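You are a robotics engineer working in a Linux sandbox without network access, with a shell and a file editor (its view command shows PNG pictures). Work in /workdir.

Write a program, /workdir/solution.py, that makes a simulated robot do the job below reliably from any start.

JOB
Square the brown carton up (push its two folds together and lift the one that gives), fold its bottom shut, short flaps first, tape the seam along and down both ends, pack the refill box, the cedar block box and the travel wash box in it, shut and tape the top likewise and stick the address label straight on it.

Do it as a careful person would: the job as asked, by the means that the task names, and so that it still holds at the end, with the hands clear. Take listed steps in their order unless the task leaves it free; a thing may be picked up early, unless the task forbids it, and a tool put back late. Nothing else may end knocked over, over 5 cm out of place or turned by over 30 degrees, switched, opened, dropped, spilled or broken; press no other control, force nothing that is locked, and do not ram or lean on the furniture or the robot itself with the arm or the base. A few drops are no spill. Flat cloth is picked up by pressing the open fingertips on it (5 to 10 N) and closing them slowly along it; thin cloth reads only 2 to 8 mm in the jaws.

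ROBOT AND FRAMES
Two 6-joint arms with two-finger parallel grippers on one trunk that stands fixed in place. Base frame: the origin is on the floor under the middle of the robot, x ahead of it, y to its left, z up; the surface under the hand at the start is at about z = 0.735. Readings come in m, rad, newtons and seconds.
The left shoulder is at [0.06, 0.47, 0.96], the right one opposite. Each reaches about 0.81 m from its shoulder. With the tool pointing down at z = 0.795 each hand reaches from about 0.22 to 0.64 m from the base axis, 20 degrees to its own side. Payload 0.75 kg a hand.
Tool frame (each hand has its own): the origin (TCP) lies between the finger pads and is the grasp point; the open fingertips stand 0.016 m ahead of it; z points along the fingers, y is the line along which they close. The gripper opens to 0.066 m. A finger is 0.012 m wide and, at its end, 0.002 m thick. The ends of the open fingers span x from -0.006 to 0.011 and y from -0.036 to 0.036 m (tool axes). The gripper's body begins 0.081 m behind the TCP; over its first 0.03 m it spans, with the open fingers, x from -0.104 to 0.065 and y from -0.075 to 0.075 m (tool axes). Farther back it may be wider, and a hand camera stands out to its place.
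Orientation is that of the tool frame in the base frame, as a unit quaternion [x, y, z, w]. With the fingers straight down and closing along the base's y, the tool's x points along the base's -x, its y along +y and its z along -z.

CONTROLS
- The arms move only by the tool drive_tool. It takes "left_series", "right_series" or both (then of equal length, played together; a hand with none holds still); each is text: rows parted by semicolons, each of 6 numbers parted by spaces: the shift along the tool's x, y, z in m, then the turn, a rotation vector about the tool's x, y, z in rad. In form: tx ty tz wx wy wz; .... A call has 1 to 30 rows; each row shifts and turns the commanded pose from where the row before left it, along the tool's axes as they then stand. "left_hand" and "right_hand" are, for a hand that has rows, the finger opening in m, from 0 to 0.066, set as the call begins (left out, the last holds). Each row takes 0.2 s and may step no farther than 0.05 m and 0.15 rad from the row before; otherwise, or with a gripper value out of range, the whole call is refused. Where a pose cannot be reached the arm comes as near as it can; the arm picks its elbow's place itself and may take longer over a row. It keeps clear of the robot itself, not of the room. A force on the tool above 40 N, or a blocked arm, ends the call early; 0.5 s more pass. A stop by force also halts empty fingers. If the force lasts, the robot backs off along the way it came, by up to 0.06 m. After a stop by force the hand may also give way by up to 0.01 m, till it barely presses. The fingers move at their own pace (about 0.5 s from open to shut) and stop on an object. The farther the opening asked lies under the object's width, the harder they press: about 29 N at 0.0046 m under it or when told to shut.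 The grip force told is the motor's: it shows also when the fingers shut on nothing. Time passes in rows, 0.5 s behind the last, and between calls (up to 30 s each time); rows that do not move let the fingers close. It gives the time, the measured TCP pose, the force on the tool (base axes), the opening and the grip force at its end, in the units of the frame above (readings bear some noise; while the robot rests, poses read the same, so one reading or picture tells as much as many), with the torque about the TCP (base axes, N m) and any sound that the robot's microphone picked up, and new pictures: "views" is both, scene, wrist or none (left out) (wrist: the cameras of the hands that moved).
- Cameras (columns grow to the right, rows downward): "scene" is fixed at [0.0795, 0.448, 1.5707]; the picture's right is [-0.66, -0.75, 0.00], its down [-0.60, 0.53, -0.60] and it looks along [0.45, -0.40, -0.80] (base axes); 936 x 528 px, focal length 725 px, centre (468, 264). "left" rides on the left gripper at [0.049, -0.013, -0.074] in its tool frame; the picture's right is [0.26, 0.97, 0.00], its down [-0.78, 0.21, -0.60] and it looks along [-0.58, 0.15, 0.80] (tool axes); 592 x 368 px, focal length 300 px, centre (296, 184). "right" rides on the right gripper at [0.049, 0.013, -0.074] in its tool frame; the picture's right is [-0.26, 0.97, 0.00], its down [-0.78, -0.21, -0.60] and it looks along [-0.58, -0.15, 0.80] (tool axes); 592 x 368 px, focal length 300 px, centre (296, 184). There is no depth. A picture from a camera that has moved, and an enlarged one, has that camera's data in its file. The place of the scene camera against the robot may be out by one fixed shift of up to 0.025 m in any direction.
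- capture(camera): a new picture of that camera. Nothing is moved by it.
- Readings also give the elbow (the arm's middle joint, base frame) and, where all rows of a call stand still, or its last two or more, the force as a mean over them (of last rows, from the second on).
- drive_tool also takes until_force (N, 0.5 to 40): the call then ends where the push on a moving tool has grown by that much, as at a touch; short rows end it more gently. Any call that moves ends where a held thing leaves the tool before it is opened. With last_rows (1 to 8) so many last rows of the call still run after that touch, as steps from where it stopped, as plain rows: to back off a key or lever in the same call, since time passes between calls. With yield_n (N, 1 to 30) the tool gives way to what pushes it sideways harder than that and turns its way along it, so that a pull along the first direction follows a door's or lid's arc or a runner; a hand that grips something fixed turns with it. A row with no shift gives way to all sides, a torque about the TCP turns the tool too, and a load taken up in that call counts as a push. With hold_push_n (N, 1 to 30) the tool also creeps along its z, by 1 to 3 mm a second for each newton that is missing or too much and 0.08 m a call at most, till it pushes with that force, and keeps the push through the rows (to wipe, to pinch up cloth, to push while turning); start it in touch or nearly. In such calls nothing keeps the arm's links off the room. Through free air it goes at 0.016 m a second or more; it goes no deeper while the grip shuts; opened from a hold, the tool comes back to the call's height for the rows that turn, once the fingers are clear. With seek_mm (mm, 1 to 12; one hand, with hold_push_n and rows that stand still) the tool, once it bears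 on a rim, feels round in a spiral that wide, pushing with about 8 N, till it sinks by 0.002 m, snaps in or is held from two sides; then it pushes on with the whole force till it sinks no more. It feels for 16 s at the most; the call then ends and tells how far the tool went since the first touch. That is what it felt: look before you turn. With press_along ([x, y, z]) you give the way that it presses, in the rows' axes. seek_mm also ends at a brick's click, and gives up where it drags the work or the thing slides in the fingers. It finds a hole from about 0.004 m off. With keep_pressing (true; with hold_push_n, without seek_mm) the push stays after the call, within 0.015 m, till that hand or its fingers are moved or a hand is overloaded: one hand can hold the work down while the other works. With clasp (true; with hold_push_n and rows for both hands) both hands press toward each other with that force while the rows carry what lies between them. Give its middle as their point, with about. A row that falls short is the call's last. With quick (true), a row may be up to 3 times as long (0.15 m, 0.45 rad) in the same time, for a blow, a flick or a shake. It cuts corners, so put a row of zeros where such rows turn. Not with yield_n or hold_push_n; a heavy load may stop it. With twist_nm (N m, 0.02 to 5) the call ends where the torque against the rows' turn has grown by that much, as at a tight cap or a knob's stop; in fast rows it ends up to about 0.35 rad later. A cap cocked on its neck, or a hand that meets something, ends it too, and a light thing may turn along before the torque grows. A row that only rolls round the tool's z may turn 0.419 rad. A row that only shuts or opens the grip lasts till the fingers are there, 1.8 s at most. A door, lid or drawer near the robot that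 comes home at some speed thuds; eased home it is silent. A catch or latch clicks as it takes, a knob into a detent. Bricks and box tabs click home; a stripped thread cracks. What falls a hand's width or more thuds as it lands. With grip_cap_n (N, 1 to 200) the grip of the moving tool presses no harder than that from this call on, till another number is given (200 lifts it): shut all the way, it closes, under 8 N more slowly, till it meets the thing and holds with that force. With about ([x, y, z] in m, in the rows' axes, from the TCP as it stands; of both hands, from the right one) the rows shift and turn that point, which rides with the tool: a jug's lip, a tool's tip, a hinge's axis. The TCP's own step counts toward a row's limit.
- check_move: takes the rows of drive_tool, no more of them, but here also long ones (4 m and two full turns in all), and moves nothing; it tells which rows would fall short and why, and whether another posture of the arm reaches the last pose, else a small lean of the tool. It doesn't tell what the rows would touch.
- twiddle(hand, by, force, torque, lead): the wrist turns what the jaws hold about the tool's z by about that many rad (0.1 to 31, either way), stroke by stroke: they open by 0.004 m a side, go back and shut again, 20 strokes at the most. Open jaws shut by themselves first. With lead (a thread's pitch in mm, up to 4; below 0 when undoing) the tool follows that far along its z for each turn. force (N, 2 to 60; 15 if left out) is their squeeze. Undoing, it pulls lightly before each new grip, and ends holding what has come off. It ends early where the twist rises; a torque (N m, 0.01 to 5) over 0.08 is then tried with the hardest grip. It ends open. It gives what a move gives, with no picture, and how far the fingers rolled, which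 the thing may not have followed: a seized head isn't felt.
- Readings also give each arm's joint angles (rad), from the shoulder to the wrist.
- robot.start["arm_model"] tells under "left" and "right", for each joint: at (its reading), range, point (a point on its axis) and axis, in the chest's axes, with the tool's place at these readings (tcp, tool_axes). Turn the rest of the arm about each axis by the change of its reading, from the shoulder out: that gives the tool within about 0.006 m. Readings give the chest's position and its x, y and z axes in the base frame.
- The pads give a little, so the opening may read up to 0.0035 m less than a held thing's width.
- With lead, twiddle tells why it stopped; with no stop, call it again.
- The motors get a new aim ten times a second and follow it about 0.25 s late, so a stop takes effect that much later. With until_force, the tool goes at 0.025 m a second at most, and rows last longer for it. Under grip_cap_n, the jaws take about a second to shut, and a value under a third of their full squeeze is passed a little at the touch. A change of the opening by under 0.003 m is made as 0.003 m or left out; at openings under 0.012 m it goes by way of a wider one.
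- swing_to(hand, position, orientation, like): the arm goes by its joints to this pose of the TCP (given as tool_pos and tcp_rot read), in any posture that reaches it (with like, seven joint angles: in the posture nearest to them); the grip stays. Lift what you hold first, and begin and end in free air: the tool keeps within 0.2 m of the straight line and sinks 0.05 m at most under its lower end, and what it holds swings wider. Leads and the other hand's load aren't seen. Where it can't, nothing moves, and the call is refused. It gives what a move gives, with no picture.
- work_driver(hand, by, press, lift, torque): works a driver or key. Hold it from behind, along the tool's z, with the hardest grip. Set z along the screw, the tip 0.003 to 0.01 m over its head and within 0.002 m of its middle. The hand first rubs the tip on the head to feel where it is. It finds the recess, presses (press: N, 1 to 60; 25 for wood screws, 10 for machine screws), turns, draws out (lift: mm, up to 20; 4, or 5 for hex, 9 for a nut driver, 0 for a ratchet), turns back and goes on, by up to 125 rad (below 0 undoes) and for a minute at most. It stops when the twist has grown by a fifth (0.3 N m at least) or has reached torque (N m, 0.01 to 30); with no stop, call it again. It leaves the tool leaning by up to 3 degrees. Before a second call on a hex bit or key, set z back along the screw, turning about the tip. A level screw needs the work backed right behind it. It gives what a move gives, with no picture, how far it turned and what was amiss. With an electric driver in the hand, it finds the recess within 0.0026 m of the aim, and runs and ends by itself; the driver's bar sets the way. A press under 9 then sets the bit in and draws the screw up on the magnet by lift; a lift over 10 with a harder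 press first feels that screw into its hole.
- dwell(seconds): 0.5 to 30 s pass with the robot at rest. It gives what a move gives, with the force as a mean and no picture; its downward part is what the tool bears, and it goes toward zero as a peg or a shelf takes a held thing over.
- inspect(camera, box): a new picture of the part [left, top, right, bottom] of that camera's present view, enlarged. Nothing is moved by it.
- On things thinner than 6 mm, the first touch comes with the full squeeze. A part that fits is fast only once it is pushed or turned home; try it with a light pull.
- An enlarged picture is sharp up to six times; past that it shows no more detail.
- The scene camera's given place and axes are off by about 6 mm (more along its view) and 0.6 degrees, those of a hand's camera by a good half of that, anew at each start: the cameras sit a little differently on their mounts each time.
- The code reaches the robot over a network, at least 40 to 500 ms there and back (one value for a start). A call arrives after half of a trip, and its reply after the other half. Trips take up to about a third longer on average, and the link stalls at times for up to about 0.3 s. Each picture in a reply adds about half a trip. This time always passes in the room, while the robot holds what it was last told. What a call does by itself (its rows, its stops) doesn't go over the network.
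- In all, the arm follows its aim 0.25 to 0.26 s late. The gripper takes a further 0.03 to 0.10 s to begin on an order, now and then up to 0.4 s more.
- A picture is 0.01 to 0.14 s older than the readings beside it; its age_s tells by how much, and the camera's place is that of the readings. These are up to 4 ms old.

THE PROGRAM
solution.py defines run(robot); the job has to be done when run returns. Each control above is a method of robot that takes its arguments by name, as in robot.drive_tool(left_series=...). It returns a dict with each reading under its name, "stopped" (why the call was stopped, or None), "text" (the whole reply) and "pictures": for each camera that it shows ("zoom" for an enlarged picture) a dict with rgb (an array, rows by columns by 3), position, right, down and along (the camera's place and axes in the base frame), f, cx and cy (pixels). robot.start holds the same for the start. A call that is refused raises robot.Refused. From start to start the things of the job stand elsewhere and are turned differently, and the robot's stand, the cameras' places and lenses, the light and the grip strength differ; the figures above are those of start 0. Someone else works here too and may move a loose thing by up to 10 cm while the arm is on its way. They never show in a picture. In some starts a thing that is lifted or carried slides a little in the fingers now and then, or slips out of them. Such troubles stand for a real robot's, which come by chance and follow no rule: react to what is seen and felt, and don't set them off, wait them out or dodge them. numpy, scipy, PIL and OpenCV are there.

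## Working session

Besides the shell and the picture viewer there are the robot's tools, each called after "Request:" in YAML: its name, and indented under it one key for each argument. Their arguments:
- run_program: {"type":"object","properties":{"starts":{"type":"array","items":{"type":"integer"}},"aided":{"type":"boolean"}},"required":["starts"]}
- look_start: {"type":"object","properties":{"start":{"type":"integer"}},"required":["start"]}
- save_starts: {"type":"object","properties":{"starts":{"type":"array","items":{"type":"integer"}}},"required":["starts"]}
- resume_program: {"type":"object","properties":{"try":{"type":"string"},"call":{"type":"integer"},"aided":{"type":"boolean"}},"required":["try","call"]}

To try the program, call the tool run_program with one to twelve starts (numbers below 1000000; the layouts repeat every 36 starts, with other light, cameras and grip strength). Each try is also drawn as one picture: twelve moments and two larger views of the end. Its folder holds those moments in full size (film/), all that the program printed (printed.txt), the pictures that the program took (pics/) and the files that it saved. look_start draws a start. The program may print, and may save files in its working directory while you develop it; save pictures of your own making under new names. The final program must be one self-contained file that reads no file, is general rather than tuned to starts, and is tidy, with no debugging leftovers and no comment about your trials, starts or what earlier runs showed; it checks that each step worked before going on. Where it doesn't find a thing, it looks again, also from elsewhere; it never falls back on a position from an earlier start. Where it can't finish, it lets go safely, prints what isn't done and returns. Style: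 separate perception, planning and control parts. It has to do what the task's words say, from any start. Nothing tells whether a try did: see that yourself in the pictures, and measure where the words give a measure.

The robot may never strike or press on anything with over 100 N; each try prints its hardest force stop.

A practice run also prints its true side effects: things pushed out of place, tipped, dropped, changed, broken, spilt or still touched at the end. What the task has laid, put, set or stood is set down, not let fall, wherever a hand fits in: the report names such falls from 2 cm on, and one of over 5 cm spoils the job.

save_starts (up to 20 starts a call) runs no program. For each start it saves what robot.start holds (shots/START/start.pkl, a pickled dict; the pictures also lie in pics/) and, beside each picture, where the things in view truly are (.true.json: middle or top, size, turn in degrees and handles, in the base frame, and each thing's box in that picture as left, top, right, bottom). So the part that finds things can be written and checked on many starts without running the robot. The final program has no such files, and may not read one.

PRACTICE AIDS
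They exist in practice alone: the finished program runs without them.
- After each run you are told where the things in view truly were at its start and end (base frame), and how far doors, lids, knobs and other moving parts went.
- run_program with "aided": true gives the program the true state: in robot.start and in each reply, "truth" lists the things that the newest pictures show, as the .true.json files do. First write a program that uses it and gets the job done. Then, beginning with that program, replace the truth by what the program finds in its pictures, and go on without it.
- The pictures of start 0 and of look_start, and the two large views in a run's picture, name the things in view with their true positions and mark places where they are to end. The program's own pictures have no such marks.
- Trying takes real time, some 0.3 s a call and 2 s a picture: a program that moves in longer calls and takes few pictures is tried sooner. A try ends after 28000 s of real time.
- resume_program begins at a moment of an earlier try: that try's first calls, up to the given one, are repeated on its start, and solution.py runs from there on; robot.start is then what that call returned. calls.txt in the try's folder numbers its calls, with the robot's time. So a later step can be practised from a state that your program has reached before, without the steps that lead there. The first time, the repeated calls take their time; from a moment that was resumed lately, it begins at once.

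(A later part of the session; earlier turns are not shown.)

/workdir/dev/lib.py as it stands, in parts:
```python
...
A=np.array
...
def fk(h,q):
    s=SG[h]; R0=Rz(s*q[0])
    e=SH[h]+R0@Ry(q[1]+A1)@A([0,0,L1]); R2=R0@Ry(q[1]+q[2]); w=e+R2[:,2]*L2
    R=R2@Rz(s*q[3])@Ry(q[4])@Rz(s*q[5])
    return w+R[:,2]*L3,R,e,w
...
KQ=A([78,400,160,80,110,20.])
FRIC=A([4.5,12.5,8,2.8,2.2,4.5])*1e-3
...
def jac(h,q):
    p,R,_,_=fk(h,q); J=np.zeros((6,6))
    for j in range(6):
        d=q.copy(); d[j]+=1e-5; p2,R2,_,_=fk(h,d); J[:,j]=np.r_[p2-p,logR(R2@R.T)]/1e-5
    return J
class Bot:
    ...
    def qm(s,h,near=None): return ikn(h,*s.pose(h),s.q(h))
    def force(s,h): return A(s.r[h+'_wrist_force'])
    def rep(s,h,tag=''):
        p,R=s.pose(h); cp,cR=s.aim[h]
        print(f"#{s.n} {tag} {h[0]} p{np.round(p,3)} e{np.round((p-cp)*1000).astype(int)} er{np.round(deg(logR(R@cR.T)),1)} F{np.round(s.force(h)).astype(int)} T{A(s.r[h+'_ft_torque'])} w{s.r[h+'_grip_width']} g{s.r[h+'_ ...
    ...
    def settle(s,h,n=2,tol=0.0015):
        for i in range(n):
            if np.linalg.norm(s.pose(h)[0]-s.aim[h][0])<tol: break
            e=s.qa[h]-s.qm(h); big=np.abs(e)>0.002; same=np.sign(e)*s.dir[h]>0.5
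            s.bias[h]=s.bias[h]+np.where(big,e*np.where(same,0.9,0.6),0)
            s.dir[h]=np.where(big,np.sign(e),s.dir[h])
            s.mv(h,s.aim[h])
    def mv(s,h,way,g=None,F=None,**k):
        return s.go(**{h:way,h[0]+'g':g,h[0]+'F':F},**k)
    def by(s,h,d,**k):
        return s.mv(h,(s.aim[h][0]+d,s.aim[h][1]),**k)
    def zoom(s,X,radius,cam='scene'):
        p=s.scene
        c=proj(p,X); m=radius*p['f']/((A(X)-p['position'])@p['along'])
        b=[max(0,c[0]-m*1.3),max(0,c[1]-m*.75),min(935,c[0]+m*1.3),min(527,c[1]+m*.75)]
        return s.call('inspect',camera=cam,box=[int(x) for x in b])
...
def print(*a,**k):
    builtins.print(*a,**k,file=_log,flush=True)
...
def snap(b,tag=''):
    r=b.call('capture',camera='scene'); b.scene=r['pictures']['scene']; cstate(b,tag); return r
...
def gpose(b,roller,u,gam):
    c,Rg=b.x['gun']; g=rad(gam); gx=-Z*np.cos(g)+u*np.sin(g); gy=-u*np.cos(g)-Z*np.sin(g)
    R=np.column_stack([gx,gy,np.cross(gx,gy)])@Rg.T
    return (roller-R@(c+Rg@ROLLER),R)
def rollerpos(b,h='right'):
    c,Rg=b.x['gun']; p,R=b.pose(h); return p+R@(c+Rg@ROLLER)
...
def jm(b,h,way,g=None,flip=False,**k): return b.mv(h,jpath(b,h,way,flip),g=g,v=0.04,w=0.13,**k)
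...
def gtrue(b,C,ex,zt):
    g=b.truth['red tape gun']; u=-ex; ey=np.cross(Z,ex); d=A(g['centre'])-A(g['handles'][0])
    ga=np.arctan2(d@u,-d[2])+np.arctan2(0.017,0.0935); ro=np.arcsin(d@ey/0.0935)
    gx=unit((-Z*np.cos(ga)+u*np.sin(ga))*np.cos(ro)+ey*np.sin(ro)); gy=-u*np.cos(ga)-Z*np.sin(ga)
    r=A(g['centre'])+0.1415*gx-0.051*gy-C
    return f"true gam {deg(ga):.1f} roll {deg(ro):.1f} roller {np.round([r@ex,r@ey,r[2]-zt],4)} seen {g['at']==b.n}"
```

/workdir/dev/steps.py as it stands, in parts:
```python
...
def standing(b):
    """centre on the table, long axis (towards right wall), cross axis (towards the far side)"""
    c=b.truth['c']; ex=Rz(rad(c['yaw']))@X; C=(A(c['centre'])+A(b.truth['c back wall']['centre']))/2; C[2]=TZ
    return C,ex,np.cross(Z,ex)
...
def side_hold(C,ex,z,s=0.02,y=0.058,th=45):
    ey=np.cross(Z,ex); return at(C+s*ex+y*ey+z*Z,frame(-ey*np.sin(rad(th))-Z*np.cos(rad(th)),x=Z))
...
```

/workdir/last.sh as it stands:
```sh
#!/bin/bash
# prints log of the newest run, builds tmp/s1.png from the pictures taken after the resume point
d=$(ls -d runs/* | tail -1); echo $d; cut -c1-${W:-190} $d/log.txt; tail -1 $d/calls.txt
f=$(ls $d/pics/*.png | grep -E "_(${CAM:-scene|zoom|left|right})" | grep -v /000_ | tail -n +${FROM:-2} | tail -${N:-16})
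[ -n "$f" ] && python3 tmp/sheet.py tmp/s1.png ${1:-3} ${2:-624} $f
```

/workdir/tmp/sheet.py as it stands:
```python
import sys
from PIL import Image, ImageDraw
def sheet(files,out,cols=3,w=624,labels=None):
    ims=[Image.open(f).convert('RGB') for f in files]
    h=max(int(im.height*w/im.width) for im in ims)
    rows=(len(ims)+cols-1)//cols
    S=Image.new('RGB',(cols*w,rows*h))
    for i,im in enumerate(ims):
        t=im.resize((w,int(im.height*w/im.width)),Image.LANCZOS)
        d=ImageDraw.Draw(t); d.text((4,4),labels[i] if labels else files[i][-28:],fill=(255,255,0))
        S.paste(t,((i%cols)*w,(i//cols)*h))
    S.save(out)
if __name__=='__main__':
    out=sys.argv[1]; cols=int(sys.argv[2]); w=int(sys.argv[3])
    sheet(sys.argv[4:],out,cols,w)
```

Request:
resume_program:
  try: "044_start26"
  call: 146
  aided: true

```text
start 26: the program ran to its end; ended at 277 s after 65 calls; force stops 0; side effects: parcel back bottom is still touched; parcel front bottom is still touched; parcel gun is still touched; picture: runs/049_start26/film.png
truly, at the start (base frame, m): brown carton middle [0.435, 0.12, 0.737], turned -90.0 degrees; refill box middle [0.344, 0.383, 0.755], turned -164.0 degrees; brown carton inside top [0.375, 0.12, 0.813], turned -90.0 degrees; cedar block box middle [0.652, 0.31, 0.75], turned 152.0 degrees; travel wash box middle [0.649, 0.154, 0.752], turned -96.0 degrees; address label middle [0.565, -0.275, 0.81], turned -90.0 degrees; brown carton back bottom flap middle [0.331, -0.03, 0.746], turned to 0.0 degrees (shut 90.0, open 0.0); brown carton back wall middle [0.435, -0.03, 0.746], turned to 178.0 degrees (shut 90.0, open 0.0); brown carton front bottom flap middle [0.331, 0.12, 0.737], turned to 0.0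 degrees (shut 90.0, open 0.0); brown carton left bottom flap middle [0.335, 0.155, 0.743], turned to 0.0 degrees (shut 90.0, open 0.0); brown carton back top flap middle [0.539, -0.03, 0.746], turned to 0.0 degrees (shut 90.0, open 0.0); brown carton left wall middle [0.435, 0.155, 0.743], turned to 2.0 degrees (shut 90.0, open 0.0); red tape gun middle [0.383, -0.316, 0.764], turned -70.0 degrees; brown carton left top flap middle [0.535, 0.155, 0.743], turned to 0.0 degrees (shut 90.0, open 0.0); brown carton front top flap middle [0.539, 0.12, 0.737], turned to 0.0 degrees (shut 90.0, open 0.0); label feeder middle [0.591, -0.275, 0.772], turned -90.0 degrees
truly, at the end (base frame, m): brown carton middle [0.315, -0.101, 0.876], turned -36.0 degrees; refill box middle [0.344, 0.383, 0.755], turned -164.0 degrees; brown carton inside top [0.36, -0.039, 0.936], turned -36.0 degrees; cedar block box middle [0.652, 0.31, 0.75], turned 152.0 degrees; travel wash box middle [0.649, 0.154, 0.752], turned -96.0 degrees; address label middle [0.565, -0.275, 0.81], turned -90.0 degrees; brown carton back bottom flap middle [0.388, -0.011, 0.943], turned to 88.7 degrees (shut 90.0, open 0.0); brown carton front bottom flap middle [0.337, -0.07, 0.942], turned to 90.4 degrees (shut 90.0, open 0.0); brown carton left bottom flap middle [0.302, 0.001, 0.937], turned to 91.9 degrees (shut 90.0, open 0.0); red tape gun middle [0.595, -0.21, 0.991], turned 147.0 degrees; brown carton right bottom flap middle [0.423, -0.082, 0.938], turned to 90.9 degrees (shut 90.0, open 0.0); brown carton back wall middle [0.41, 0.02, 0.876], turned to 92.6 degrees (shut 90.0, open 0.0); brown carton left wall middle [0.272, 0.025, 0.876], turned to 87.4 degrees (shut 90.0, open 0.0); brown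 carton right wall middle [0.453, -0.106, 0.876], turned to 87.4 degrees (shut 90.0, open 0.0); brown carton left top flap middle [0.272, 0.025, 0.777], turned to 0.0 degrees (shut 90.0, open 0.0); brown carton right top flap middle [0.453, -0.106, 0.777], turned to -0.0 degrees (shut 90.0, open 0.0)
truly, parts that move: brown carton back bottom flap turns from 90 (shut) to 0 (open) degrees: 0 at the start, 0 to 88.7 on the way, 88.7 at the end; brown carton back wall turns from 90 (shut) to 0 (open) degrees: 178 at the start, 92.6 to 178 on the way, 92.6 at the end; brown carton front bottom flap turns from 90 (shut) to 0 (open) degrees: 0 at the start, 0 to 90.4 on the way, 90.4 at the end; brown carton left bottom flap turns from 90 (shut) to 0 (open) degrees: 0 at the start, 0 to 91.9 on the way, 91.9 at the end; brown carton back top flap turns from 90 (shut) to 0 (open) degrees: 0 at the start, 0 to 0 on the way, 0 at the end; brown carton left wall turns from 90 (shut) to 0 (open) degrees: 2 at the start, 2 to 87.4 on the way, 87.4 at the end; brown carton left top flap turns from 90 (shut) to 0 (open) degrees: 0 at the start, 0 to 0 on the way, 0 at the end; brown carton front top flap turns from 90 (shut) to 0 (open) degrees: 0 at the start, 0 to 0 on the way, 0 at the end
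```

```bash
cd /workdir && ./last.sh 3 620
```

```text
runs/049_start26
g45 free w 0.0217 est [ 0.1298  0.0002 -0.0603] true gam 43.2 roll -1.1 roller [ 0.1303 -0.0017 -0.0686] seen True
g45 F6 None w 0.0221 est [ 0.1142  0.0018 -0.0576] true gam 38.4 roll -1.8 roller [ 0.127  -0.0004 -0.0817] seen True
g35 free w 0.0221 est [ 0.1292  0.0014 -0.0605] true gam 27.4 roll -0.4 roller [ 0.1464  0.0021 -0.0806] seen True
g35 F6 None w 0.0221 est [ 0.1102  0.0011 -0.0581] true gam 28.7 roll -1.9 roller [ 0.1266  0.0003 -0.0781] seen True
g30 free w 0.0221 est [ 0.1298  0.0004 -0.0608] true gam 22.6 roll -0.7 roller [ 0.1474  0.0005 -0.0776] seen True
g30 F6 None w 0.0221 est [ 0.1087  0.003  -0.056 ] true gam 24.0 roll -0.9 roller [ 0.1261  0.005  -0.073 ] seen True
g25 free w 0.0221 est [ 0.1313  0.0012 -0.0616] true gam 17.3 roll -0.6 roller [ 0.1511  0.0017 -0.0765] seen True
g25 F6 None w 0.0221 est [ 0.1076  0.0029 -0.0579] true gam 19.2 roll -1.2 roller [ 0.1256  0.0044 -0.0724] seen True
g20 free w 0.0221 est [ 0.1327  0.0012 -0.0596] true gam 12.6 roll -0.9 roller [ 0.1533  0.0014 -0.0714] seen True
g20 F6 None w 0.0221 est [ 0.1065  0.0026 -0.0572] true gam 14.4 roll -1.5 roller [ 0.1262  0.0029 -0.0698] seen True
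211 276.5 s drive_tool
```

```bash
cd /workdir
cat >> dev/lib.py <<'E'
def push(b,h):
    """force that the hand's working point puts on its surroundings, from the joints' deflection"""
    q=b.qa[h]; J=jac(h,q); R=fk(h,q)[1]; r=R@b.pay[h][2]
    Jp=J[:3]+np.cross(J[3:].T,r).T; M=Jp.T/KQ[:,None]/FRIC[:,None]
    return b.load[h]+np.linalg.lstsq(M,(q-b.qm(h))/FRIC,rcond=None)[0]
E
cat > solution.py <<'E'
import sys; sys.path.insert(0,'/workdir/dev')
from lib import *
from steps import *
def run(robot):
    b=Bot(robot,('044_start26',146)); zt=0.2095
    C,ex,ey=standing(b); u=-ex; B=A([u,ey,Z])
    G=lambda s,z,g: gpose(b,C+s*ex+(zt+z)*Z,u,g)
    def rp(tag='',see=False):
        if see: b.zoom(C+0.1*ex+(zt+0.1)*Z,0.25)
        r=rollerpos(b)-C; print(b.n,tag,'w',b.r['right_grip_width'],'est',np.round(A([r@ex,r@ey,r[2]-zt])*1000).astype(int),'P',np.round(B@push(b,'right'),1),'F',np.round(-B@b.force('right')),gtrue(b,C,ex,zt) if see else '')
    g=32; s=0.125
    b.mv('right',G(0.14,-0.045,g),v=0.01,w=0.08); rp('free',True)
    b.mv('right',G(s,-0.045,g),v=0.005,F=4*u); rp()
    for i in range(10):
        s-=0.004; r=b.mv('right',G(s,-0.045,g),v=0.005); rp(f's{s:.3f}')
        if 'heard: rip' in r['text']: break
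    s-=0.005; b.mv('right',G(s,-0.045,g),v=0.005); rp('more',True)
    for z in (-0.02,-0.005,0.0,0.005,0.01,0.015,0.02,0.025,0.03,0.035):
        b.mv('right',G(s,z,g),v=0.005); rp(f'z{z}',z in (0.0,0.015,0.025,0.035))
E
python3 dev/dry.py 044_start26 146
```

```text
dry ok
```

Request:
resume_program:
  try: "044_start26"
  call: 146
  aided: true

```text
start 26: the program ran to its end; ended at 226 s after 24 calls; force stops 0; side effects: parcel back bottom is still touched; parcel front bottom is still touched; parcel gun is still touched; picture: runs/050_start26/film.png
truly, at the start (base frame, m): brown carton middle [0.435, 0.12, 0.737], turned -90.0 degrees; refill box middle [0.344, 0.383, 0.755], turned -164.0 degrees; brown carton inside top [0.375, 0.12, 0.813], turned -90.0 degrees; cedar block box middle [0.652, 0.31, 0.75], turned 152.0 degrees; travel wash box middle [0.649, 0.154, 0.752], turned -96.0 degrees; address label middle [0.565, -0.275, 0.81], turned -90.0 degrees; brown carton back bottom flap middle [0.331, -0.03, 0.746], turned to 0.0 degrees (shut 90.0, open 0.0); brown carton back wall middle [0.435, -0.03, 0.746], turned to 178.0 degrees (shut 90.0, open 0.0); brown carton front bottom flap middle [0.331, 0.12, 0.737], turned to 0.0 degrees (shut 90.0, open 0.0); brown carton left bottom flap middle [0.335, 0.155, 0.743], turned to 0.0 degrees (shut 90.0, open 0.0); brown carton back top flap middle [0.539, -0.03, 0.746], turned to 0.0 degrees (shut 90.0, open 0.0); brown carton left wall middle [0.435, 0.155, 0.743], turned to 2.0 degrees (shut 90.0, open 0.0); red tape gun middle [0.383, -0.316, 0.764], turned -70.0 degrees; brown carton left top flap middle [0.535, 0.155, 0.743], turned to 0.0 degrees (shut 90.0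, open 0.0); brown carton front top flap middle [0.539, 0.12, 0.737], turned to 0.0 degrees (shut 90.0, open 0.0); label feeder middle [0.591, -0.275, 0.772], turned -90.0 degrees
truly, at the end (base frame, m): brown carton middle [0.315, -0.101, 0.876], turned -36.0 degrees; refill box middle [0.344, 0.383, 0.755], turned -164.0 degrees; brown carton inside top [0.36, -0.039, 0.936], turned -36.0 degrees; cedar block box middle [0.652, 0.31, 0.75], turned 152.0 degrees; travel wash box middle [0.649, 0.154, 0.752], turned -96.0 degrees; address label middle [0.565, -0.275, 0.81], turned -90.0 degrees; brown carton back bottom flap middle [0.388, -0.011, 0.943], turned to 88.8 degrees (shut 90.0, open 0.0); brown carton front bottom flap middle [0.337, -0.07, 0.942], turned to 90.4 degrees (shut 90.0, open 0.0); brown carton left bottom flap middle [0.302, 0.001, 0.937], turned to 91.9 degrees (shut 90.0, open 0.0); red tape gun middle [0.529, -0.156, 1.069], turned 152.0 degrees; brown carton right bottom flap middle [0.423, -0.082, 0.938], turned to 90.9 degrees (shut 90.0, open 0.0); brown carton back wall middle [0.41, 0.02, 0.876], turned to 92.6 degrees (shut 90.0, open 0.0); brown carton left wall middle [0.272, 0.025, 0.876], turned to 87.4 degrees (shut 90.0, open 0.0); brown carton right wall middle [0.453, -0.106, 0.876], turned to 87.4 degrees (shut 90.0, open 0.0); brown carton back top flap middle [0.409, 0.019, 0.773], turned to 2.3 degrees (shut 90.0, open 0.0); brown carton left top flap middle [0.272, 0.025, 0.777], turned to 0.0 degrees (shut 90.0, open 0.0)
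truly, parts that move: brown carton back bottom flap turns from 90 (shut) to 0 (open) degrees: 0 at the start, 0 to 88.8 on the way, 88.8 at the end; brown carton back wall turns from 90 (shut) to 0 (open) degrees: 178 at the start, 92.6 to 178 on the way, 92.6 at the end; brown carton front bottom flap turns from 90 (shut) to 0 (open) degrees: 0 at the start, 0 to 90.4 on the way, 90.4 at the end; brown carton left bottom flap turns from 90 (shut) to 0 (open) degrees: 0 at the start, 0 to 91.9 on the way, 91.9 at the end; brown carton back top flap turns from 90 (shut) to 0 (open) degrees: 0 at the start, 0 to 2.3 on the way, 2.3 at the end; brown carton left wall turns from 90 (shut) to 0 (open) degrees: 2 at the start, 2 to 87.4 on the way, 87.4 at the end; brown carton left top flap turns from 90 (shut) to 0 (open) degrees: 0 at the start, 0 to 0 on the way, 0 at the end; brown carton front top flap turns from 90 (shut) to 0 (open) degrees: 0 at the start, 0 to 0 on the way, 0 at the end
```

```bash
cd /workdir && ./last.sh 3 620
```

```text
runs/050_start26
148 free w 0.0217 est [146  -1 -48] P [ 0.6  1.6 -0.5] F [-7.  9.  7.] true gam 29.2 roll -0.1 roller [ 0.1492 -0.0003 -0.0541] seen True
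149  w 0.0217 est [119   2 -48] P [ 1.9  4.8 -2.3] F [10. -9.  2.] 
150 s0.121 w 0.0217 est [118   1 -47] P [ 2.8  4.8 -3.4] F [ 11. -10.   2.] 
151 s0.117 w 0.0218 est [113   0 -49] P [ 3.   2.3 -1.4] F [10. -9.  2.] 
152 s0.113 w 0.0222 est [109   1 -48] P [ 2.8  3.  -1.8] F [10. -9.  2.] 
153 s0.109 w 0.0222 est [109   1 -48] P [ 3.7  2.5 -2.5] F [10. -9.  2.] 
   !! 154 heard: rip
154 s0.105 w 0.0222 est [108   1 -49] P [ 4.5  2.  -2.2] F [12. -8.  2.] 
156 more w 0.0224 est [107   1 -49] P [ 5.3  2.  -2.8] F [12. -7.  2.] true gam 24.0 roll -0.9 roller [ 0.1272 -0.0016 -0.068 ] seen True
157 z-0.02 w 0.0224 est [107  -1 -26] P [ 4.8  2.2 -1. ] F [-0.  7.  8.] 
   !! 158 heard: rip
158 z-0.005 w 0.0224 est [107   0  -8] P [ 4.7  3.8 -1.7] F [-2.  8.  8.] 
160 z0.0 w 0.0224 est [107   0  -4] P [ 4.7  3.5 -1.3] F [-1.  9.  8.] true gam 23.5 roll -0.5 roller [ 0.1259 -0.0011 -0.0229] seen True
   !! 161 heard: rip
161 z0.005 w 0.0224 est [107  -1   0] P [ 4.7  2.9 -0.7] F [-1.  9.  8.] 
162 z0.01 w 0.0224 est [107  -1   8] P [ 4.6  4.  -1.5] F [-1.  8.  9.] 
164 z0.015 w 0.0225 est [106  -1  13] P [ 4.6  3.8 -1.5] F [-2.  9.  9.] true gam 23.2 roll -1.9 roller [ 0.1264 -0.0058 -0.0074] seen True
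   !! 165 heard: rip
165 z0.02 w 0.0226 est [105   0  19] P [ 4.5  3.5 -2.4] F [-2.  7.  6.] 
167 z0.025 w 0.0224 est [103  -1  25] P [ 4.4  3.7 -3.1] F [-2.  9.  7.] true gam 24.8 roll -1.6 roller [ 0.1197 -0.0053  0.0075] seen True
168 z0.03 w 0.022 est [81  0 32] P [-0.7  4.6 -0.6] F [-7. 10.  9.] 
170 z0.035 w 0.022 est [80  1 38] P [-0.7  5.9 -2.2] F [-7.  9. 10.] true gam 26.5 roll -2.7 roller [ 0.0938 -0.0022  0.0208] seen True
170 225.4 s inspect
```

```bash
cd /workdir && cat > solution.py <<'E'
import sys; sys.path.insert(0,'/workdir/dev')
from lib import *
from steps import *
def run(robot):
    b=Bot(robot,('050_start26',170)); zt=0.2095
    C,ex,ey=standing(b); u=-ex; B=A([u,ey,Z])
    G=lambda s,z,g: gpose(b,C+s*ex+(zt+z)*Z,u,g)
    def rp(tag='',see=False):
        if see: b.zoom(C+(zt+0.06)*Z,0.27)
        r=rollerpos(b)-C; print(b.n,tag,'w',b.r['right_grip_width'],'est',np.round(A([r@ex,r@ey,r[2]-zt])*1000).astype(int),'P',np.round(B@push(b,'right'),1),'F',np.round(-B@b.force('right')),gtrue(b,C,ex,zt) if see else '')
    g=25; s=0.085; z=0.028
    b.mv('right',G(s,z,g),v=0.005,w=0.05,F=0*u); rp('',True)
    for i in range(12):
        z-=0.004; b.mv('right',G(s,z,g),v=0.005); rp(f'z{z:.3f}')
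        if push(b,'right')[2]<-7: break
    rp('',True)
    def roll(s,g,see=False):
        nonlocal z
        b.mv('right',G(s,z,g),v=0.008,w=0.05,F=2*u); rp(f's{s} z{z:.3f} g{g}',see); z+=np.clip((-7-push(b,'right')[2])*0.0006,-0.004,0.004)
    roll(0.065,18); roll(0.045,10,True)
    b.by('left',0.03*Z-0.03*ex,F=0*Z,v=0.015); snap(b)
    jm(b,'left',[side_hold(C,ex,zt+0.04,-0.05,0.09),side_hold(C,ex,zt+0.02)]); b.settle('left')
    b.mv('left',side_hold(C,ex,zt+0.004),v=0.01); b.mv('left',side_hold(C,ex,zt+0.004),F=-15*Z,hold=2); b.rep('left'); snap(b)
    for s,g in ((0.02,0),(-0.005,-10),(-0.03,-20),(-0.055,-30),(-0.08,-38)): roll(s,g,g in(-10,-38))
    for s in np.arange(-0.09,-0.131,-0.008):
        b.mv('right',G(s,z,-40),v=0.008,w=0.05); rp(f's{s:.3f}',True)
E
python3 dev/dry.py 050_start26 170
```

```text
dry ok
```

Request:
resume_program:
  try: "050_start26"
  call: 170
  aided: true

```text
start 26: the program ran to its end; ended at 280 s after 44 calls; force stops 0; side effects: parcel back bottom is still touched; parcel gun is still touched; picture: runs/051_start26/film.png
truly, at the start (base frame, m): brown carton middle [0.435, 0.12, 0.737], turned -90.0 degrees; refill box middle [0.344, 0.383, 0.755], turned -164.0 degrees; brown carton inside top [0.375, 0.12, 0.813], turned -90.0 degrees; cedar block box middle [0.652, 0.31, 0.75], turned 152.0 degrees; travel wash box middle [0.649, 0.154, 0.752], turned -96.0 degrees; address label middle [0.565, -0.275, 0.81], turned -90.0 degrees; brown carton back bottom flap middle [0.331, -0.03, 0.746], turned to 0.0 degrees (shut 90.0, open 0.0); brown carton back wall middle [0.435, -0.03, 0.746], turned to 178.0 degrees (shut 90.0, open 0.0); brown carton front bottom flap middle [0.331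, 0.12, 0.737], turned to 0.0 degrees (shut 90.0, open 0.0); brown carton left bottom flap middle [0.335, 0.155, 0.743], turned to 0.0 degrees (shut 90.0, open 0.0); brown carton back top flap middle [0.539, -0.03, 0.746], turned to 0.0 degrees (shut 90.0, open 0.0); brown carton left wall middle [0.435, 0.155, 0.743], turned to 2.0 degrees (shut 90.0, open 0.0); red tape gun middle [0.383, -0.316, 0.764], turned -70.0 degrees; brown carton left top flap middle [0.535, 0.155, 0.743], turned to 0.0 degrees (shut 90.0, open 0.0); brown carton front top flap middle [0.539, 0.12, 0.737], turned to 0.0 degrees (shut 90.0, open 0.0); label feeder middle [0.591, -0.275, 0.772], turned -90.0 degrees
truly, at the end (base frame, m): brown carton middle [0.308, -0.101, 0.876], turned -36.0 degrees; refill box middle [0.344, 0.383, 0.755], turned -164.0 degrees; brown carton inside top [0.354, -0.039, 0.936], turned -36.0 degrees; cedar block box middle [0.652, 0.31, 0.75], turned 152.0 degrees; travel wash box middle [0.649, 0.154, 0.752], turned -96.0 degrees; address label middle [0.565, -0.275, 0.81], turned -90.0 degrees; brown carton back bottom flap middle [0.382, -0.012, 0.942], turned to 89.4 degrees (shut 90.0, open 0.0); brown carton back wall middle [0.405, 0.019, 0.876], turned to 92.5 degrees (shut 90.0, open 0.0); brown carton right bottom flap middle [0.417, -0.084, 0.938], turned to 90.9 degrees (shut 90.0, open 0.0); red tape gun middle [0.194, 0.08, 1.087], turned -36.0 degrees; brown carton front bottom flap middle [0.331, -0.07, 0.942], turned to 90.3 degrees (shut 90.0, open 0.0); brown carton left bottom flap middle [0.296, 0.001, 0.937], turned to 91.9 degrees (shut 90.0, open 0.0); brown carton right wall middle [0.447, -0.108, 0.876], turned to 87.5 degrees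 (shut 90.0, open 0.0); brown carton left wall middle [0.267, 0.025, 0.876], turned to 87.5 degrees (shut 90.0, open 0.0); brown carton back top flap middle [0.405, 0.019, 0.773], turned to -1.1 degrees (shut 90.0, open 0.0); brown carton right top flap middle [0.447, -0.108, 0.777], turned to -0.0 degrees (shut 90.0, open 0.0)
truly, parts that move: brown carton back bottom flap turns from 90 (shut) to 0 (open) degrees: 0 at the start, 0 to 89.4 on the way, 89.4 at the end; brown carton back wall turns from 90 (shut) to 0 (open) degrees: 178 at the start, 92.5 to 178 on the way, 92.5 at the end; brown carton front bottom flap turns from 90 (shut) to 0 (open) degrees: 0 at the start, 0 to 90.4 on the way, 90.3 at the end; brown carton left bottom flap turns from 90 (shut) to 0 (open) degrees: 0 at the start, 0 to 91.9 on the way, 91.9 at the end; brown carton back top flap turns from 90 (shut) to 0 (open) degrees: 0 at the start, -2.2 to 2.3 on the way, -1.1 at the end; brown carton left wall turns from 90 (shut) to 0 (open) degrees: 2 at the start, 2 to 87.5 on the way, 87.5 at the end; brown carton left top flap turns from 90 (shut) to 0 (open) degrees: 0 at the start, 0 to 0 on the way, 0 at the end; brown carton front top flap turns from 90 (shut) to 0 (open) degrees: 0 at the start, -1 to 0 on the way, -1 at the end
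```

```bash
cd /workdir && ./last.sh 4 470
```

```text
runs/051_start26
172  w 0.0218 est [87  0 25] P [ 0.3  2.4 -2. ] F [  7. -10.  -1.] true gam 18.8 roll -1.7 roller [ 0.1025 -0.0031  0.013 ] seen True
173 z0.024 w 0.0218 est [87  1 24] P [ 0.3  2.2 -2.1] F [ 6. -9. -2.] 
174 z0.020 w 0.0218 est [87  2 22] P [ 0.3  3.5 -3.3] F [ 7. -9. -3.] 
175 z0.016 w 0.0217 est [87  2 21] P [ 0.2  4.  -3.8] F [ 5. -6. -1.] 
176 z0.012 w 0.0217 est [86  3 18] P [ 0.2  3.  -3.8] F [ 6. -9. -4.] 
   !! 177 heard: rip
177 z0.008 w 0.0217 est [86  4 15] P [ 0.3  2.8 -4.5] F [ 6. -9. -3.] 
178 z0.004 w 0.0217 est [85  4 12] P [ 0.2  1.9 -4.2] F [ 5. -7. -3.] 
179 z0.000 w 0.0218 est [85  5  8] P [ 0.3  1.7 -4.5] F [ 6. -7. -5.] 
180 z-0.004 w 0.0218 est [84  5  6] P [ 0.2  2.2 -5.3] F [ 6. -7. -4.] 
181 z-0.008 w 0.0218 est [83  6  5] P [ 0.2  1.9 -6.2] F [ 5. -7. -6.] 
182 z-0.012 w 0.0218 est [83  7  4] P [ 0.2  2.9 -7.9] F [ 5. -7. -6.] 
183  w 0.0218 est [83  7  4] P [ 0.2  2.9 -7.9] F [ 5. -7. -6.] true gam 29.4 roll -0.1 roller [0.0699 0.0029 0.0123] seen True
   !! 184 heard: rip
184 s0.065 z-0.012 g18 w 0.0218 est [55  8  4] P [ 1.1  2.9 -8.3] F [ 4. -7. -6.] 
   !! 185 heard: rip
186 s0.045 z-0.011 g10 w 0.0218 est [35  8  4] P [ 1.   1.8 -6.6] F [ 2. -5. -5.] true gam 15.5 roll -0.0 roller [0.0161 0.0036 0.0127] seen True
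  #188  C[0.311, -0.097, 0.876] y-37.0 t90 bbf=89.4 bw=92.6 fbf=90.4 ftf=-1.0 lbf=91.9 lw=87.4 rbf=90.9 rw=87.4
#194  l p[0.417 0.004 0.96 ] e[-2  0  1] er[-0.2 -0.4 -0. ] F[ 8 -7 11] T[-0.23 -0.23  0.02] w0.066 g0 
  #195  C[0.308, -0.102, 0.876] y-36.0 t90 bbf=89.4 btf=-1.8 bw=92.6 fbf=90.3 lbf=91.9 lw=87.4 rbf=90.9 rw=87.4
   !! 196 heard: rip, rip
196 s0.02 z-0.011 g0 w 0.0218 est [10 10  5] P [  0.9   2.8 -10.6] F [ 1. -4. -5.] 
   !! 197 heard: rip
198 s-0.005 z-0.009 g-10 w 0.0218 est [-10  12   9] P [  1.1   4.4 -17.7] F [ 0.  5. -1.] true gam -4.9 roll -0.2 roller [-0.038   0.0043  0.0122] seen True
   !! 199 heard: rip
199 s-0.03 z-0.005 g-20 w 0.0217 est [-33  12  11] P [ -0.    4.9 -19.4] F [ 2.  6. -0.] 
   !! 200 heard: rip
200 s-0.055 z-0.001 g-30 w 0.0217 est [-61   6   9] P [ -1.2   3.7 -15.4] F [5. 5. 2.] 
202 s-0.08 z0.003 g-38 w 0.0217 est [-88   4   9] P [-1.4  0.  -9.6] F [6. 7. 5.] true gam -41.4 roll 0.7 roller [-0.0937  0.0016  0.0126] seen True
204 s-0.090 w 0.0217 est [-100    3    9] P [-1.3  1.4 -8.2] F [7. 9. 7.] true gam -43.0 roll 0.0 roller [-0.1056 -0.0017  0.0123] seen True
206 s-0.098 w 0.0217 est [-108    2    8] P [-1.8 -0.5 -8.5] F [7. 8. 6.] true gam -42.8 roll 0.5 roller [-0.1148 -0.0006  0.0111] seen True
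208 s-0.106 w 0.0218 est [-117    2    5] P [-1.7 -0.4 -7.2] F [8. 8. 8.] true gam -39.0 roll -0.4 roller [-0.1343 -0.0042  0.0015] seen True
210 s-0.114 w 0.0217 est [-124    1    5] P [-1.5 -0.  -7.1] F [ 8.  9. 10.] true gam -38.8 roll 0.1 roller [-0.1426 -0.0024  0.0003] seen True
212 s-0.122 w 0.0217 est [-132    1    4] P [-1.3  0.4 -7. ] F [8. 9. 9.] true gam -38.8 roll 0.1 roller [-0.1504 -0.0019  0.0003] seen True
214 s-0.130 w 0.0217 est [-141    2    4] P [-1.1  1.1 -7.3] F [8. 9. 8.] true gam -38.8 roll 0.1 roller [-0.1582 -0.0014  0.0003] seen True
214 279.6 s inspect
```

View /workdir/tmp/s1.png

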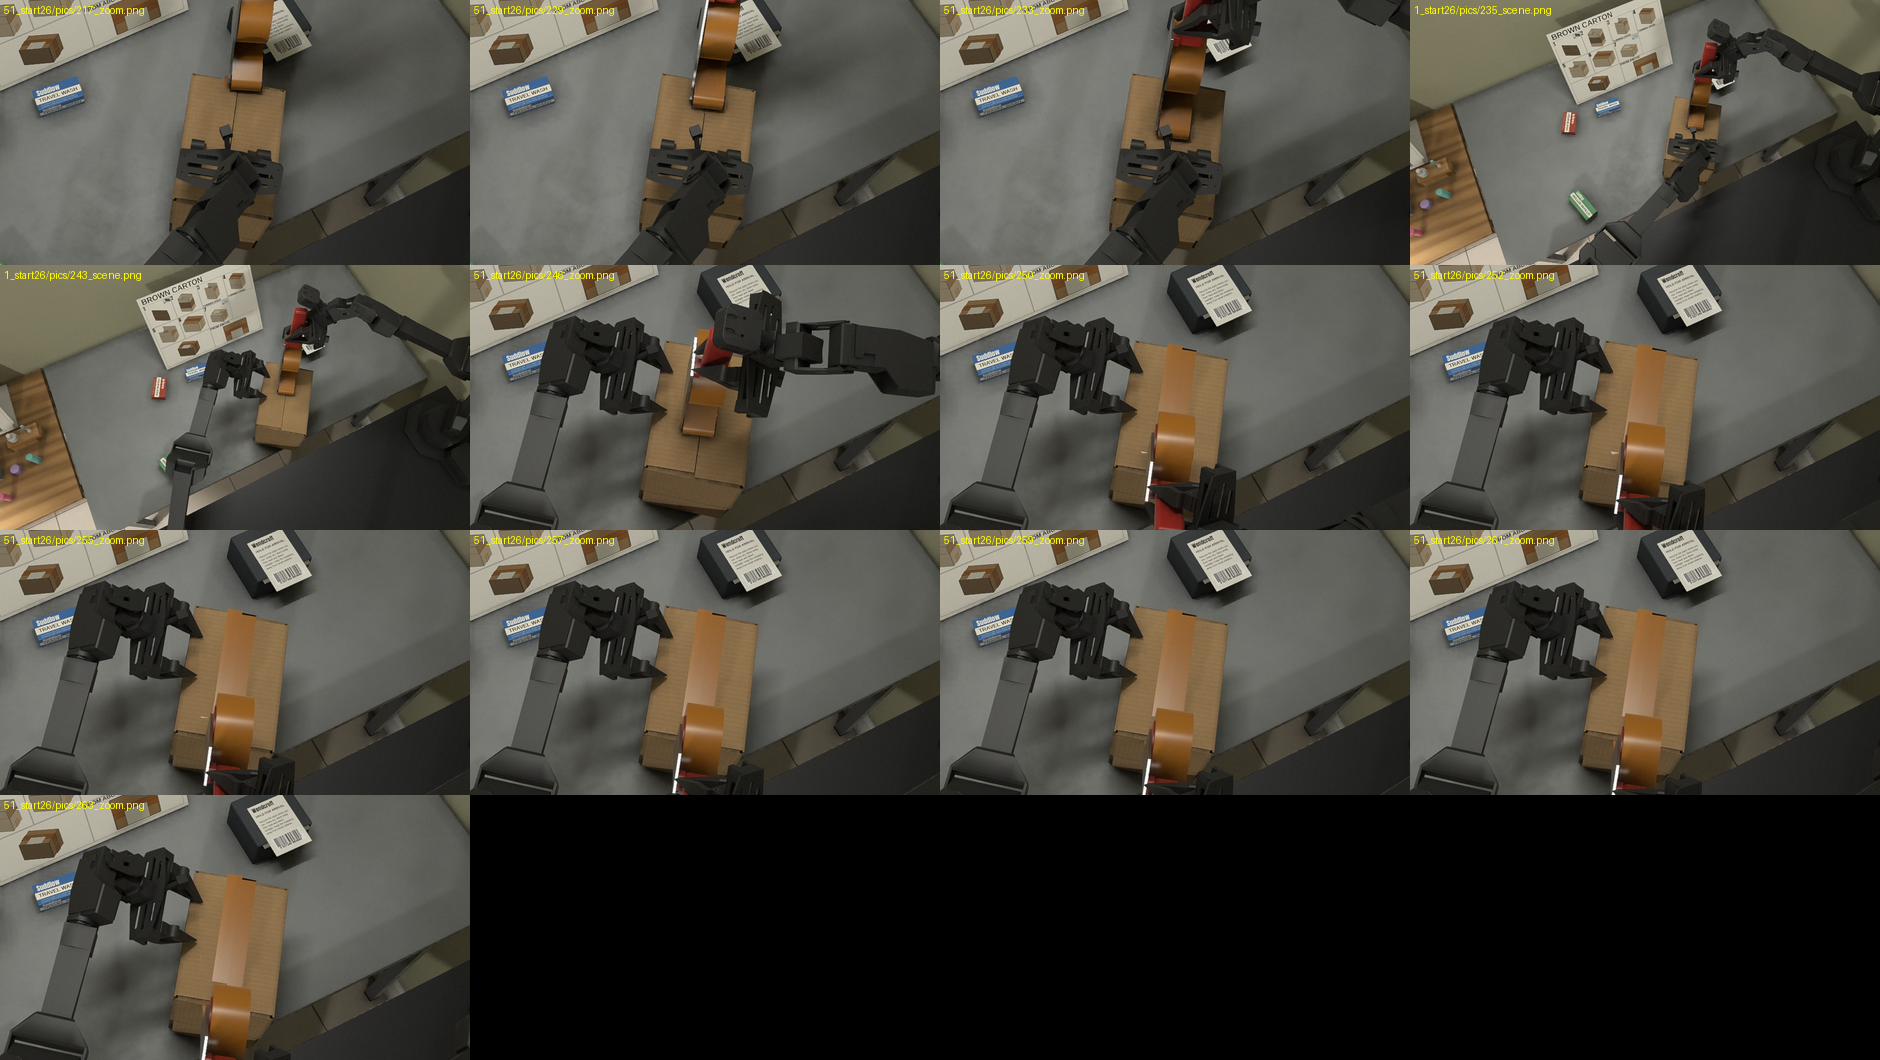

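```bash
cd /workdir
cat > solution.py <<'E'
import sys; sys.path.insert(0,'/workdir/dev')
from lib import *
from steps import *
def run(robot):
    b=Bot(robot,('051_start26',208)); zt=0.2095
    C,ex,ey=standing(b); u=-ex; B=A([u,ey,Z])
    G=lambda s,z,g: gpose(b,C+s*ex+(zt+z)*Z,u,g)
    def rp(tag='',see=False):
        if see: b.zoom(C+(zt+0.0)*Z-0.05*ex,0.25)
        r=rollerpos(b)-C; print(b.n,tag,'w',b.r['right_grip_width'],'est',np.round(A([r@ex,r@ey,r[2]-zt])*1000).astype(int),'P',np.round(B@push(b,'right'),1),'F',np.round(-B@b.force('right')),gtrue(b,C,ex,zt) if see else '')
    b.mv('right',G(-0.112,-0.014,-46),v=0.006,w=0.05,F=0*u); rp('down',True)
    for s in (-0.10,-0.09,-0.08):
        b.mv('right',G(s,-0.016,-50),v=0.006,w=0.05); rp(f'{s}',True)
    for z in (-0.03,-0.045,-0.06):
        b.mv('right',G(s,z,-52),v=0.006,w=0.05); rp(f'{z}',z<-0.04)
    for s,g in ((-0.12,-48),(-0.14,-40),(-0.16,-32),(-0.18,-25)):
        b.mv('right',G(s,z,g),v=0.01,w=0.05); rp(f'{s}',s in(-0.14,-0.18))
    b.mv('right',[G(-0.17,0.04,-10),G(-0.05,0.06,0)],v=0.02); snap(b)
    b.by('left',0.03*Z+0.03*ey,F=0*Z); b.zoom(C+zt*Z,0.2)
E
python3 dev/dry.py 051_start26 208
```

```text
dry ok
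```

Request:
resume_program:
  try: "051_start26"
  call: 208
  aided: true

```text
start 26: the program ran to its end; ended at 300 s after 23 calls; force stops 0; side effects: parcel gun is still touched; picture: runs/052_start26/film.png
truly, at the start (base frame, m): brown carton middle [0.435, 0.12, 0.737], turned -90.0 degrees; refill box middle [0.344, 0.383, 0.755], turned -164.0 degrees; brown carton inside top [0.375, 0.12, 0.813], turned -90.0 degrees; cedar block box middle [0.652, 0.31, 0.75], turned 152.0 degrees; travel wash box middle [0.649, 0.154, 0.752], turned -96.0 degrees; address label middle [0.565, -0.275, 0.81], turned -90.0 degrees; brown carton back bottom flap middle [0.331, -0.03, 0.746], turned to 0.0 degrees (shut 90.0, open 0.0); brown carton back wall middle [0.435, -0.03, 0.746], turned to 178.0 degrees (shut 90.0, open 0.0); brown carton front bottom flap middle [0.331, 0.12, 0.737], turned to 0.0 degrees (shut 90.0, open 0.0); brown carton left bottom flap middle [0.335, 0.155, 0.743], turned to 0.0 degrees (shut 90.0, open 0.0); brown carton back top flap middle [0.539, -0.03, 0.746], turned to 0.0 degrees (shut 90.0, open 0.0); brown carton left wall middle [0.435, 0.155, 0.743], turned to 2.0 degrees (shut 90.0, open 0.0); red tape gun middle [0.383, -0.316, 0.764], turned -70.0 degrees; brown carton left top flap middle [0.535, 0.155, 0.743], turned to 0.0 degrees (shut 90.0, open 0.0); brown carton front top flap middle [0.539, 0.12, 0.737], turned to 0.0 degrees (shut 90.0, open 0.0); label feeder middle [0.591, -0.275, 0.772], turned -90.0 degrees
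truly, at the end (base frame, m): brown carton middle [0.308, -0.1, 0.876], turned -36.0 degrees; refill box middle [0.344, 0.383, 0.755], turned -164.0 degrees; brown carton inside top [0.352, -0.037, 0.936], turned -36.0 degrees; cedar block box middle [0.652, 0.31, 0.75], turned 152.0 degrees; travel wash box middle [0.649, 0.154, 0.752], turned -96.0 degrees; address label middle [0.565, -0.275, 0.81], turned -90.0 degrees; brown carton back bottom flap middle [0.38, -0.01, 0.943], turned to 89.4 degrees (shut 90.0, open 0.0); red tape gun middle [0.345, -0.032, 1.146], turned 179.0 degrees; brown carton back wall middle [0.402, 0.021, 0.876], turned to 92.5 degrees (shut 90.0, open 0.0); brown carton right bottom flap middle [0.416, -0.081, 0.938], turned to 90.9 degrees (shut 90.0, open 0.0); brown carton front bottom flap middle [0.33, -0.069, 0.942], turned to 90.2 degrees (shut 90.0, open 0.0); brown carton left bottom flap middle [0.294, 0.002, 0.937], turned to 91.9 degrees (shut 90.0, open 0.0); brown carton right wall middle [0.446, -0.104, 0.876], turned to 87.5 degrees (shut 90.0, open 0.0); brown carton left wall middle [0.264, 0.026, 0.876], turned to 87.5 degrees (shut 90.0, open 0.0); brown carton back top flap middle [0.402, 0.022, 0.773], turned to -0.8 degrees (shut 90.0, open 0.0); brown carton right top flap middle [0.446, -0.104, 0.777], turned to -0.0 degrees (shut 90.0, open 0.0)
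truly, parts that move: brown carton back bottom flap turns from 90 (shut) to 0 (open) degrees: 0 at the start, 0 to 89.4 on the way, 89.4 at the end; brown carton back wall turns from 90 (shut) to 0 (open) degrees: 178 at the start, 92.5 to 178 on the way, 92.5 at the end; brown carton front bottom flap turns from 90 (shut) to 0 (open) degrees: 0 at the start, 0 to 90.4 on the way, 90.2 at the end; brown carton left bottom flap turns from 90 (shut) to 0 (open) degrees: 0 at the start, 0 to 91.9 on the way, 91.9 at the end; brown carton back top flap turns from 90 (shut) to 0 (open) degrees: 0 at the start, -2.2 to 2.3 on the way, -0.8 at the end; brown carton left wall turns from 90 (shut) to 0 (open) degrees: 2 at the start, 2 to 87.5 on the way, 87.5 at the end; brown carton left top flap turns from 90 (shut) to 0 (open) degrees: 0 at the start, 0 to 0 on the way, 0 at the end; brown carton front top flap turns from 90 (shut) to 0 (open) degrees: 0 at the start, 0 to 0 on the way, 0 at the end
```

```bash
cd /workdir && N=6 ./last.sh 3 620
```

```text
runs/052_start26
210 down w 0.0217 est [-114    2  -13] P [-1.2  1.7 -5.4] F [8. 9. 8.] true gam -45.7 roll -0.6 roller [-0.1302 -0.0016 -0.0178] seen True
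212 -0.1 w 0.0218 est [-103    4  -13] P [-1.4 -0.2 -4.9] F [-1. -1.  1.] true gam -46.7 roll -0.7 roller [-0.1263 -0.0008 -0.0257] seen True
214 -0.09 w 0.022 est [-97   5 -16] P [-2.4  0.5 -5.9] F [-10. -10.   2.] true gam -44.7 roll -0.6 roller [-0.1267 -0.0011 -0.0339] seen True
216 -0.08 w 0.0222 est [-95   3 -16] P [-4.4  0.7 -6.7] F [-12.  -8.   2.] true gam -43.7 roll -0.5 roller [-0.1261 -0.0048 -0.035 ] seen True
217 -0.03 w 0.0222 est [-94   3 -28] P [-3.8 -0.5 -4.4] F [-4. -2.  2.] 
219 -0.045 w 0.0222 est [-94   2 -43] P [-3.8  0.5 -5. ] F [-5. -2.  1.] true gam -45.8 roll -2.0 roller [-0.1244 -0.0109 -0.0626] seen True
221 -0.06 w 0.0222 est [-94   2 -56] P [-3.8  1.1 -5.3] F [-3. -0.  2.] true gam -45.1 roll -2.3 roller [-0.1265 -0.0131 -0.0775] seen True
   !! 222 heard: snap
222 -0.12 w 0.0218 est [-118    3  -56] P [-1.4 -2.1 -4.8] F [7. 9. 7.] 
224 -0.14 w 0.0218 est [-138    4  -62] P [-1.1 -0.9 -6.2] F [-9. -9.  2.] true gam -35.2 roll -3.4 roller [-0.1716 -0.0112 -0.0753] seen True
225 -0.16 w 0.0218 est [-159    5  -61] P [-1.2 -0.6 -8.7] F [-8. -9.  1.] 
227 -0.18 w 0.0218 est [-180    5  -61] P [ -0.8   1.6 -11.2] F [ -8. -11.   1.] true gam -20.0 roll -2.9 roller [-0.2164 -0.009  -0.0697] seen True
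  #229  C[0.309, -0.102, 0.876] y-36.0 t90 bbf=89.4 btf=-0.9 bw=92.5 fbf=90.2 lbf=91.9 lw=87.5 rbf=90.9 rw=87.5
231 299.4 s inspect
```

View /workdir/tmp/s1.png

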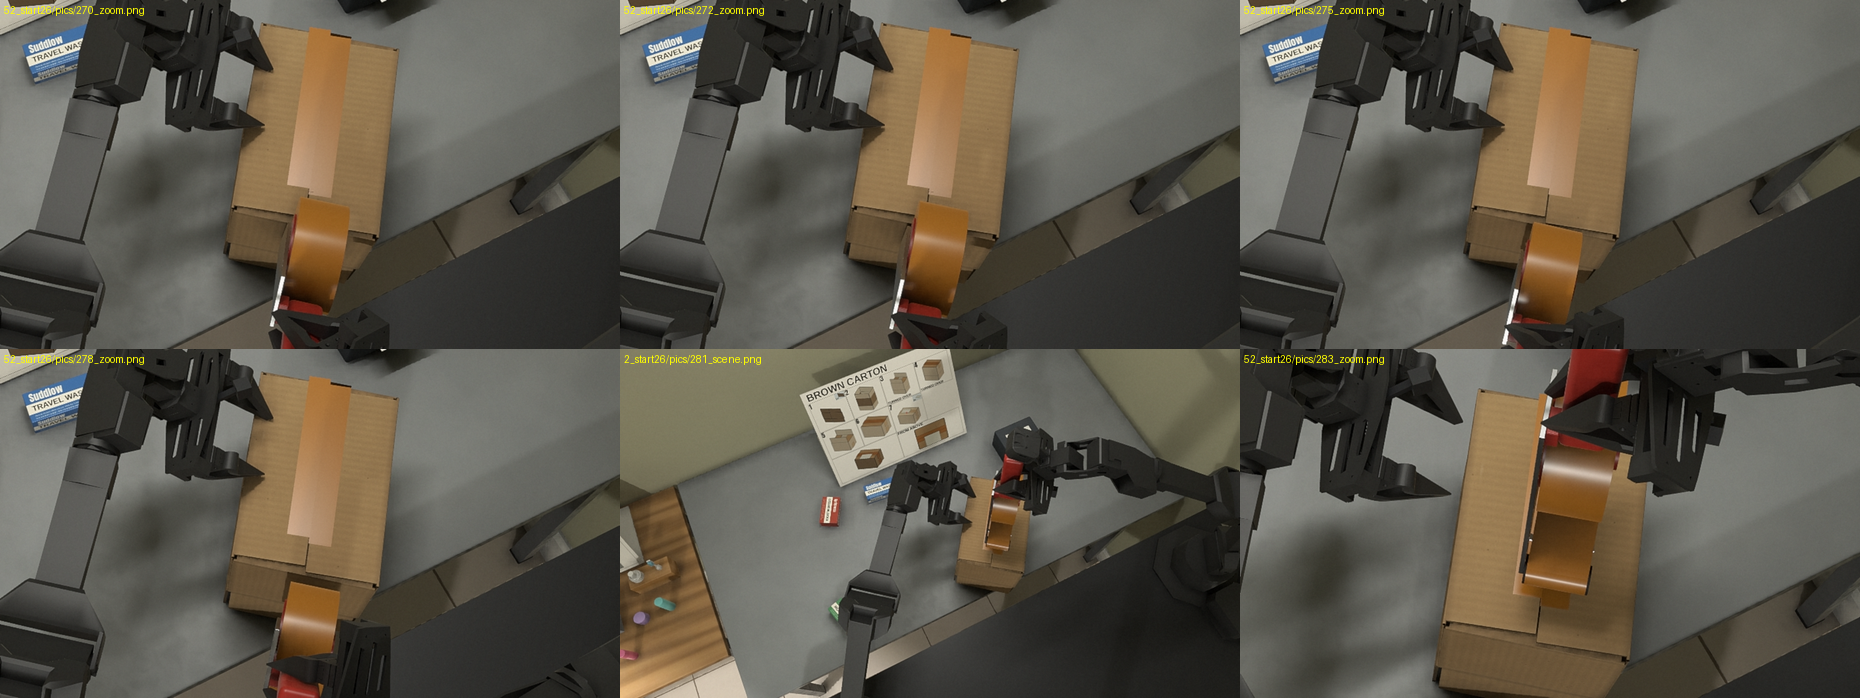

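```bash
cd /workdir
cat > solution.py <<'E'
import sys; sys.path.insert(0,'/workdir/dev')
from lib import *
from steps import *
def run(robot):
    b=Bot(robot,('051_start26',200)); zt=0.2095
    C,ex,ey=standing(b); u=-ex; B=A([u,ey,Z])
    G=lambda s,z,g: gpose(b,C+s*ex+(zt+z)*Z,u,g)
    def rp(tag='',see=False):
        if see: b.zoom(C+(zt+0.0)*Z-0.05*ex,0.25)
        r=rollerpos(b)-C; print(b.n,tag,'w',b.r['right_grip_width'],'est',np.round(A([r@ex,r@ey,r[2]-zt])*1000).astype(int),'P',np.round(B@push(b,'right'),1),'F',np.round(-B@b.force('right')),gtrue(b,C,ex,zt) if see else '')
    for s in (-0.07,-0.085,-0.10,-0.112):
        b.mv('right',G(s,-0.005,-33),v=0.006,w=0.05); rp(f'{s}',True)
    b.mv('right',G(-0.115,-0.012,-48),v=0.006,w=0.05,F=0*u); rp('down',True)
    for s in (-0.09,-0.08,-0.07,-0.06):
        b.mv('right',G(s,-0.008,-52),v=0.006,w=0.05); rp(f'{s}',s<-0.085 or s>-0.065)
    for z in (-0.02,-0.035,-0.05):
        b.mv('right',G(s,z,-55),v=0.006,w=0.05); rp(f'{z}',z<-0.04)
    for s,g in ((-0.12,-48),(-0.14,-40),(-0.16,-32),(-0.18,-25)):
        b.mv('right',G(s,z,g),v=0.01,w=0.05); rp(f'{s}',s in(-0.14,-0.18))
    b.mv('right',[G(-0.18,0.04,-10),G(0.05,0.06,10)],v=0.02); snap(b)
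    b.by('left',0.03*Z+0.03*ey,F=0*Z); b.zoom(C+zt*Z-0.1*ex,0.1)
E
python3 dev/dry.py 051_start26 200
```

```text
dry ok
```

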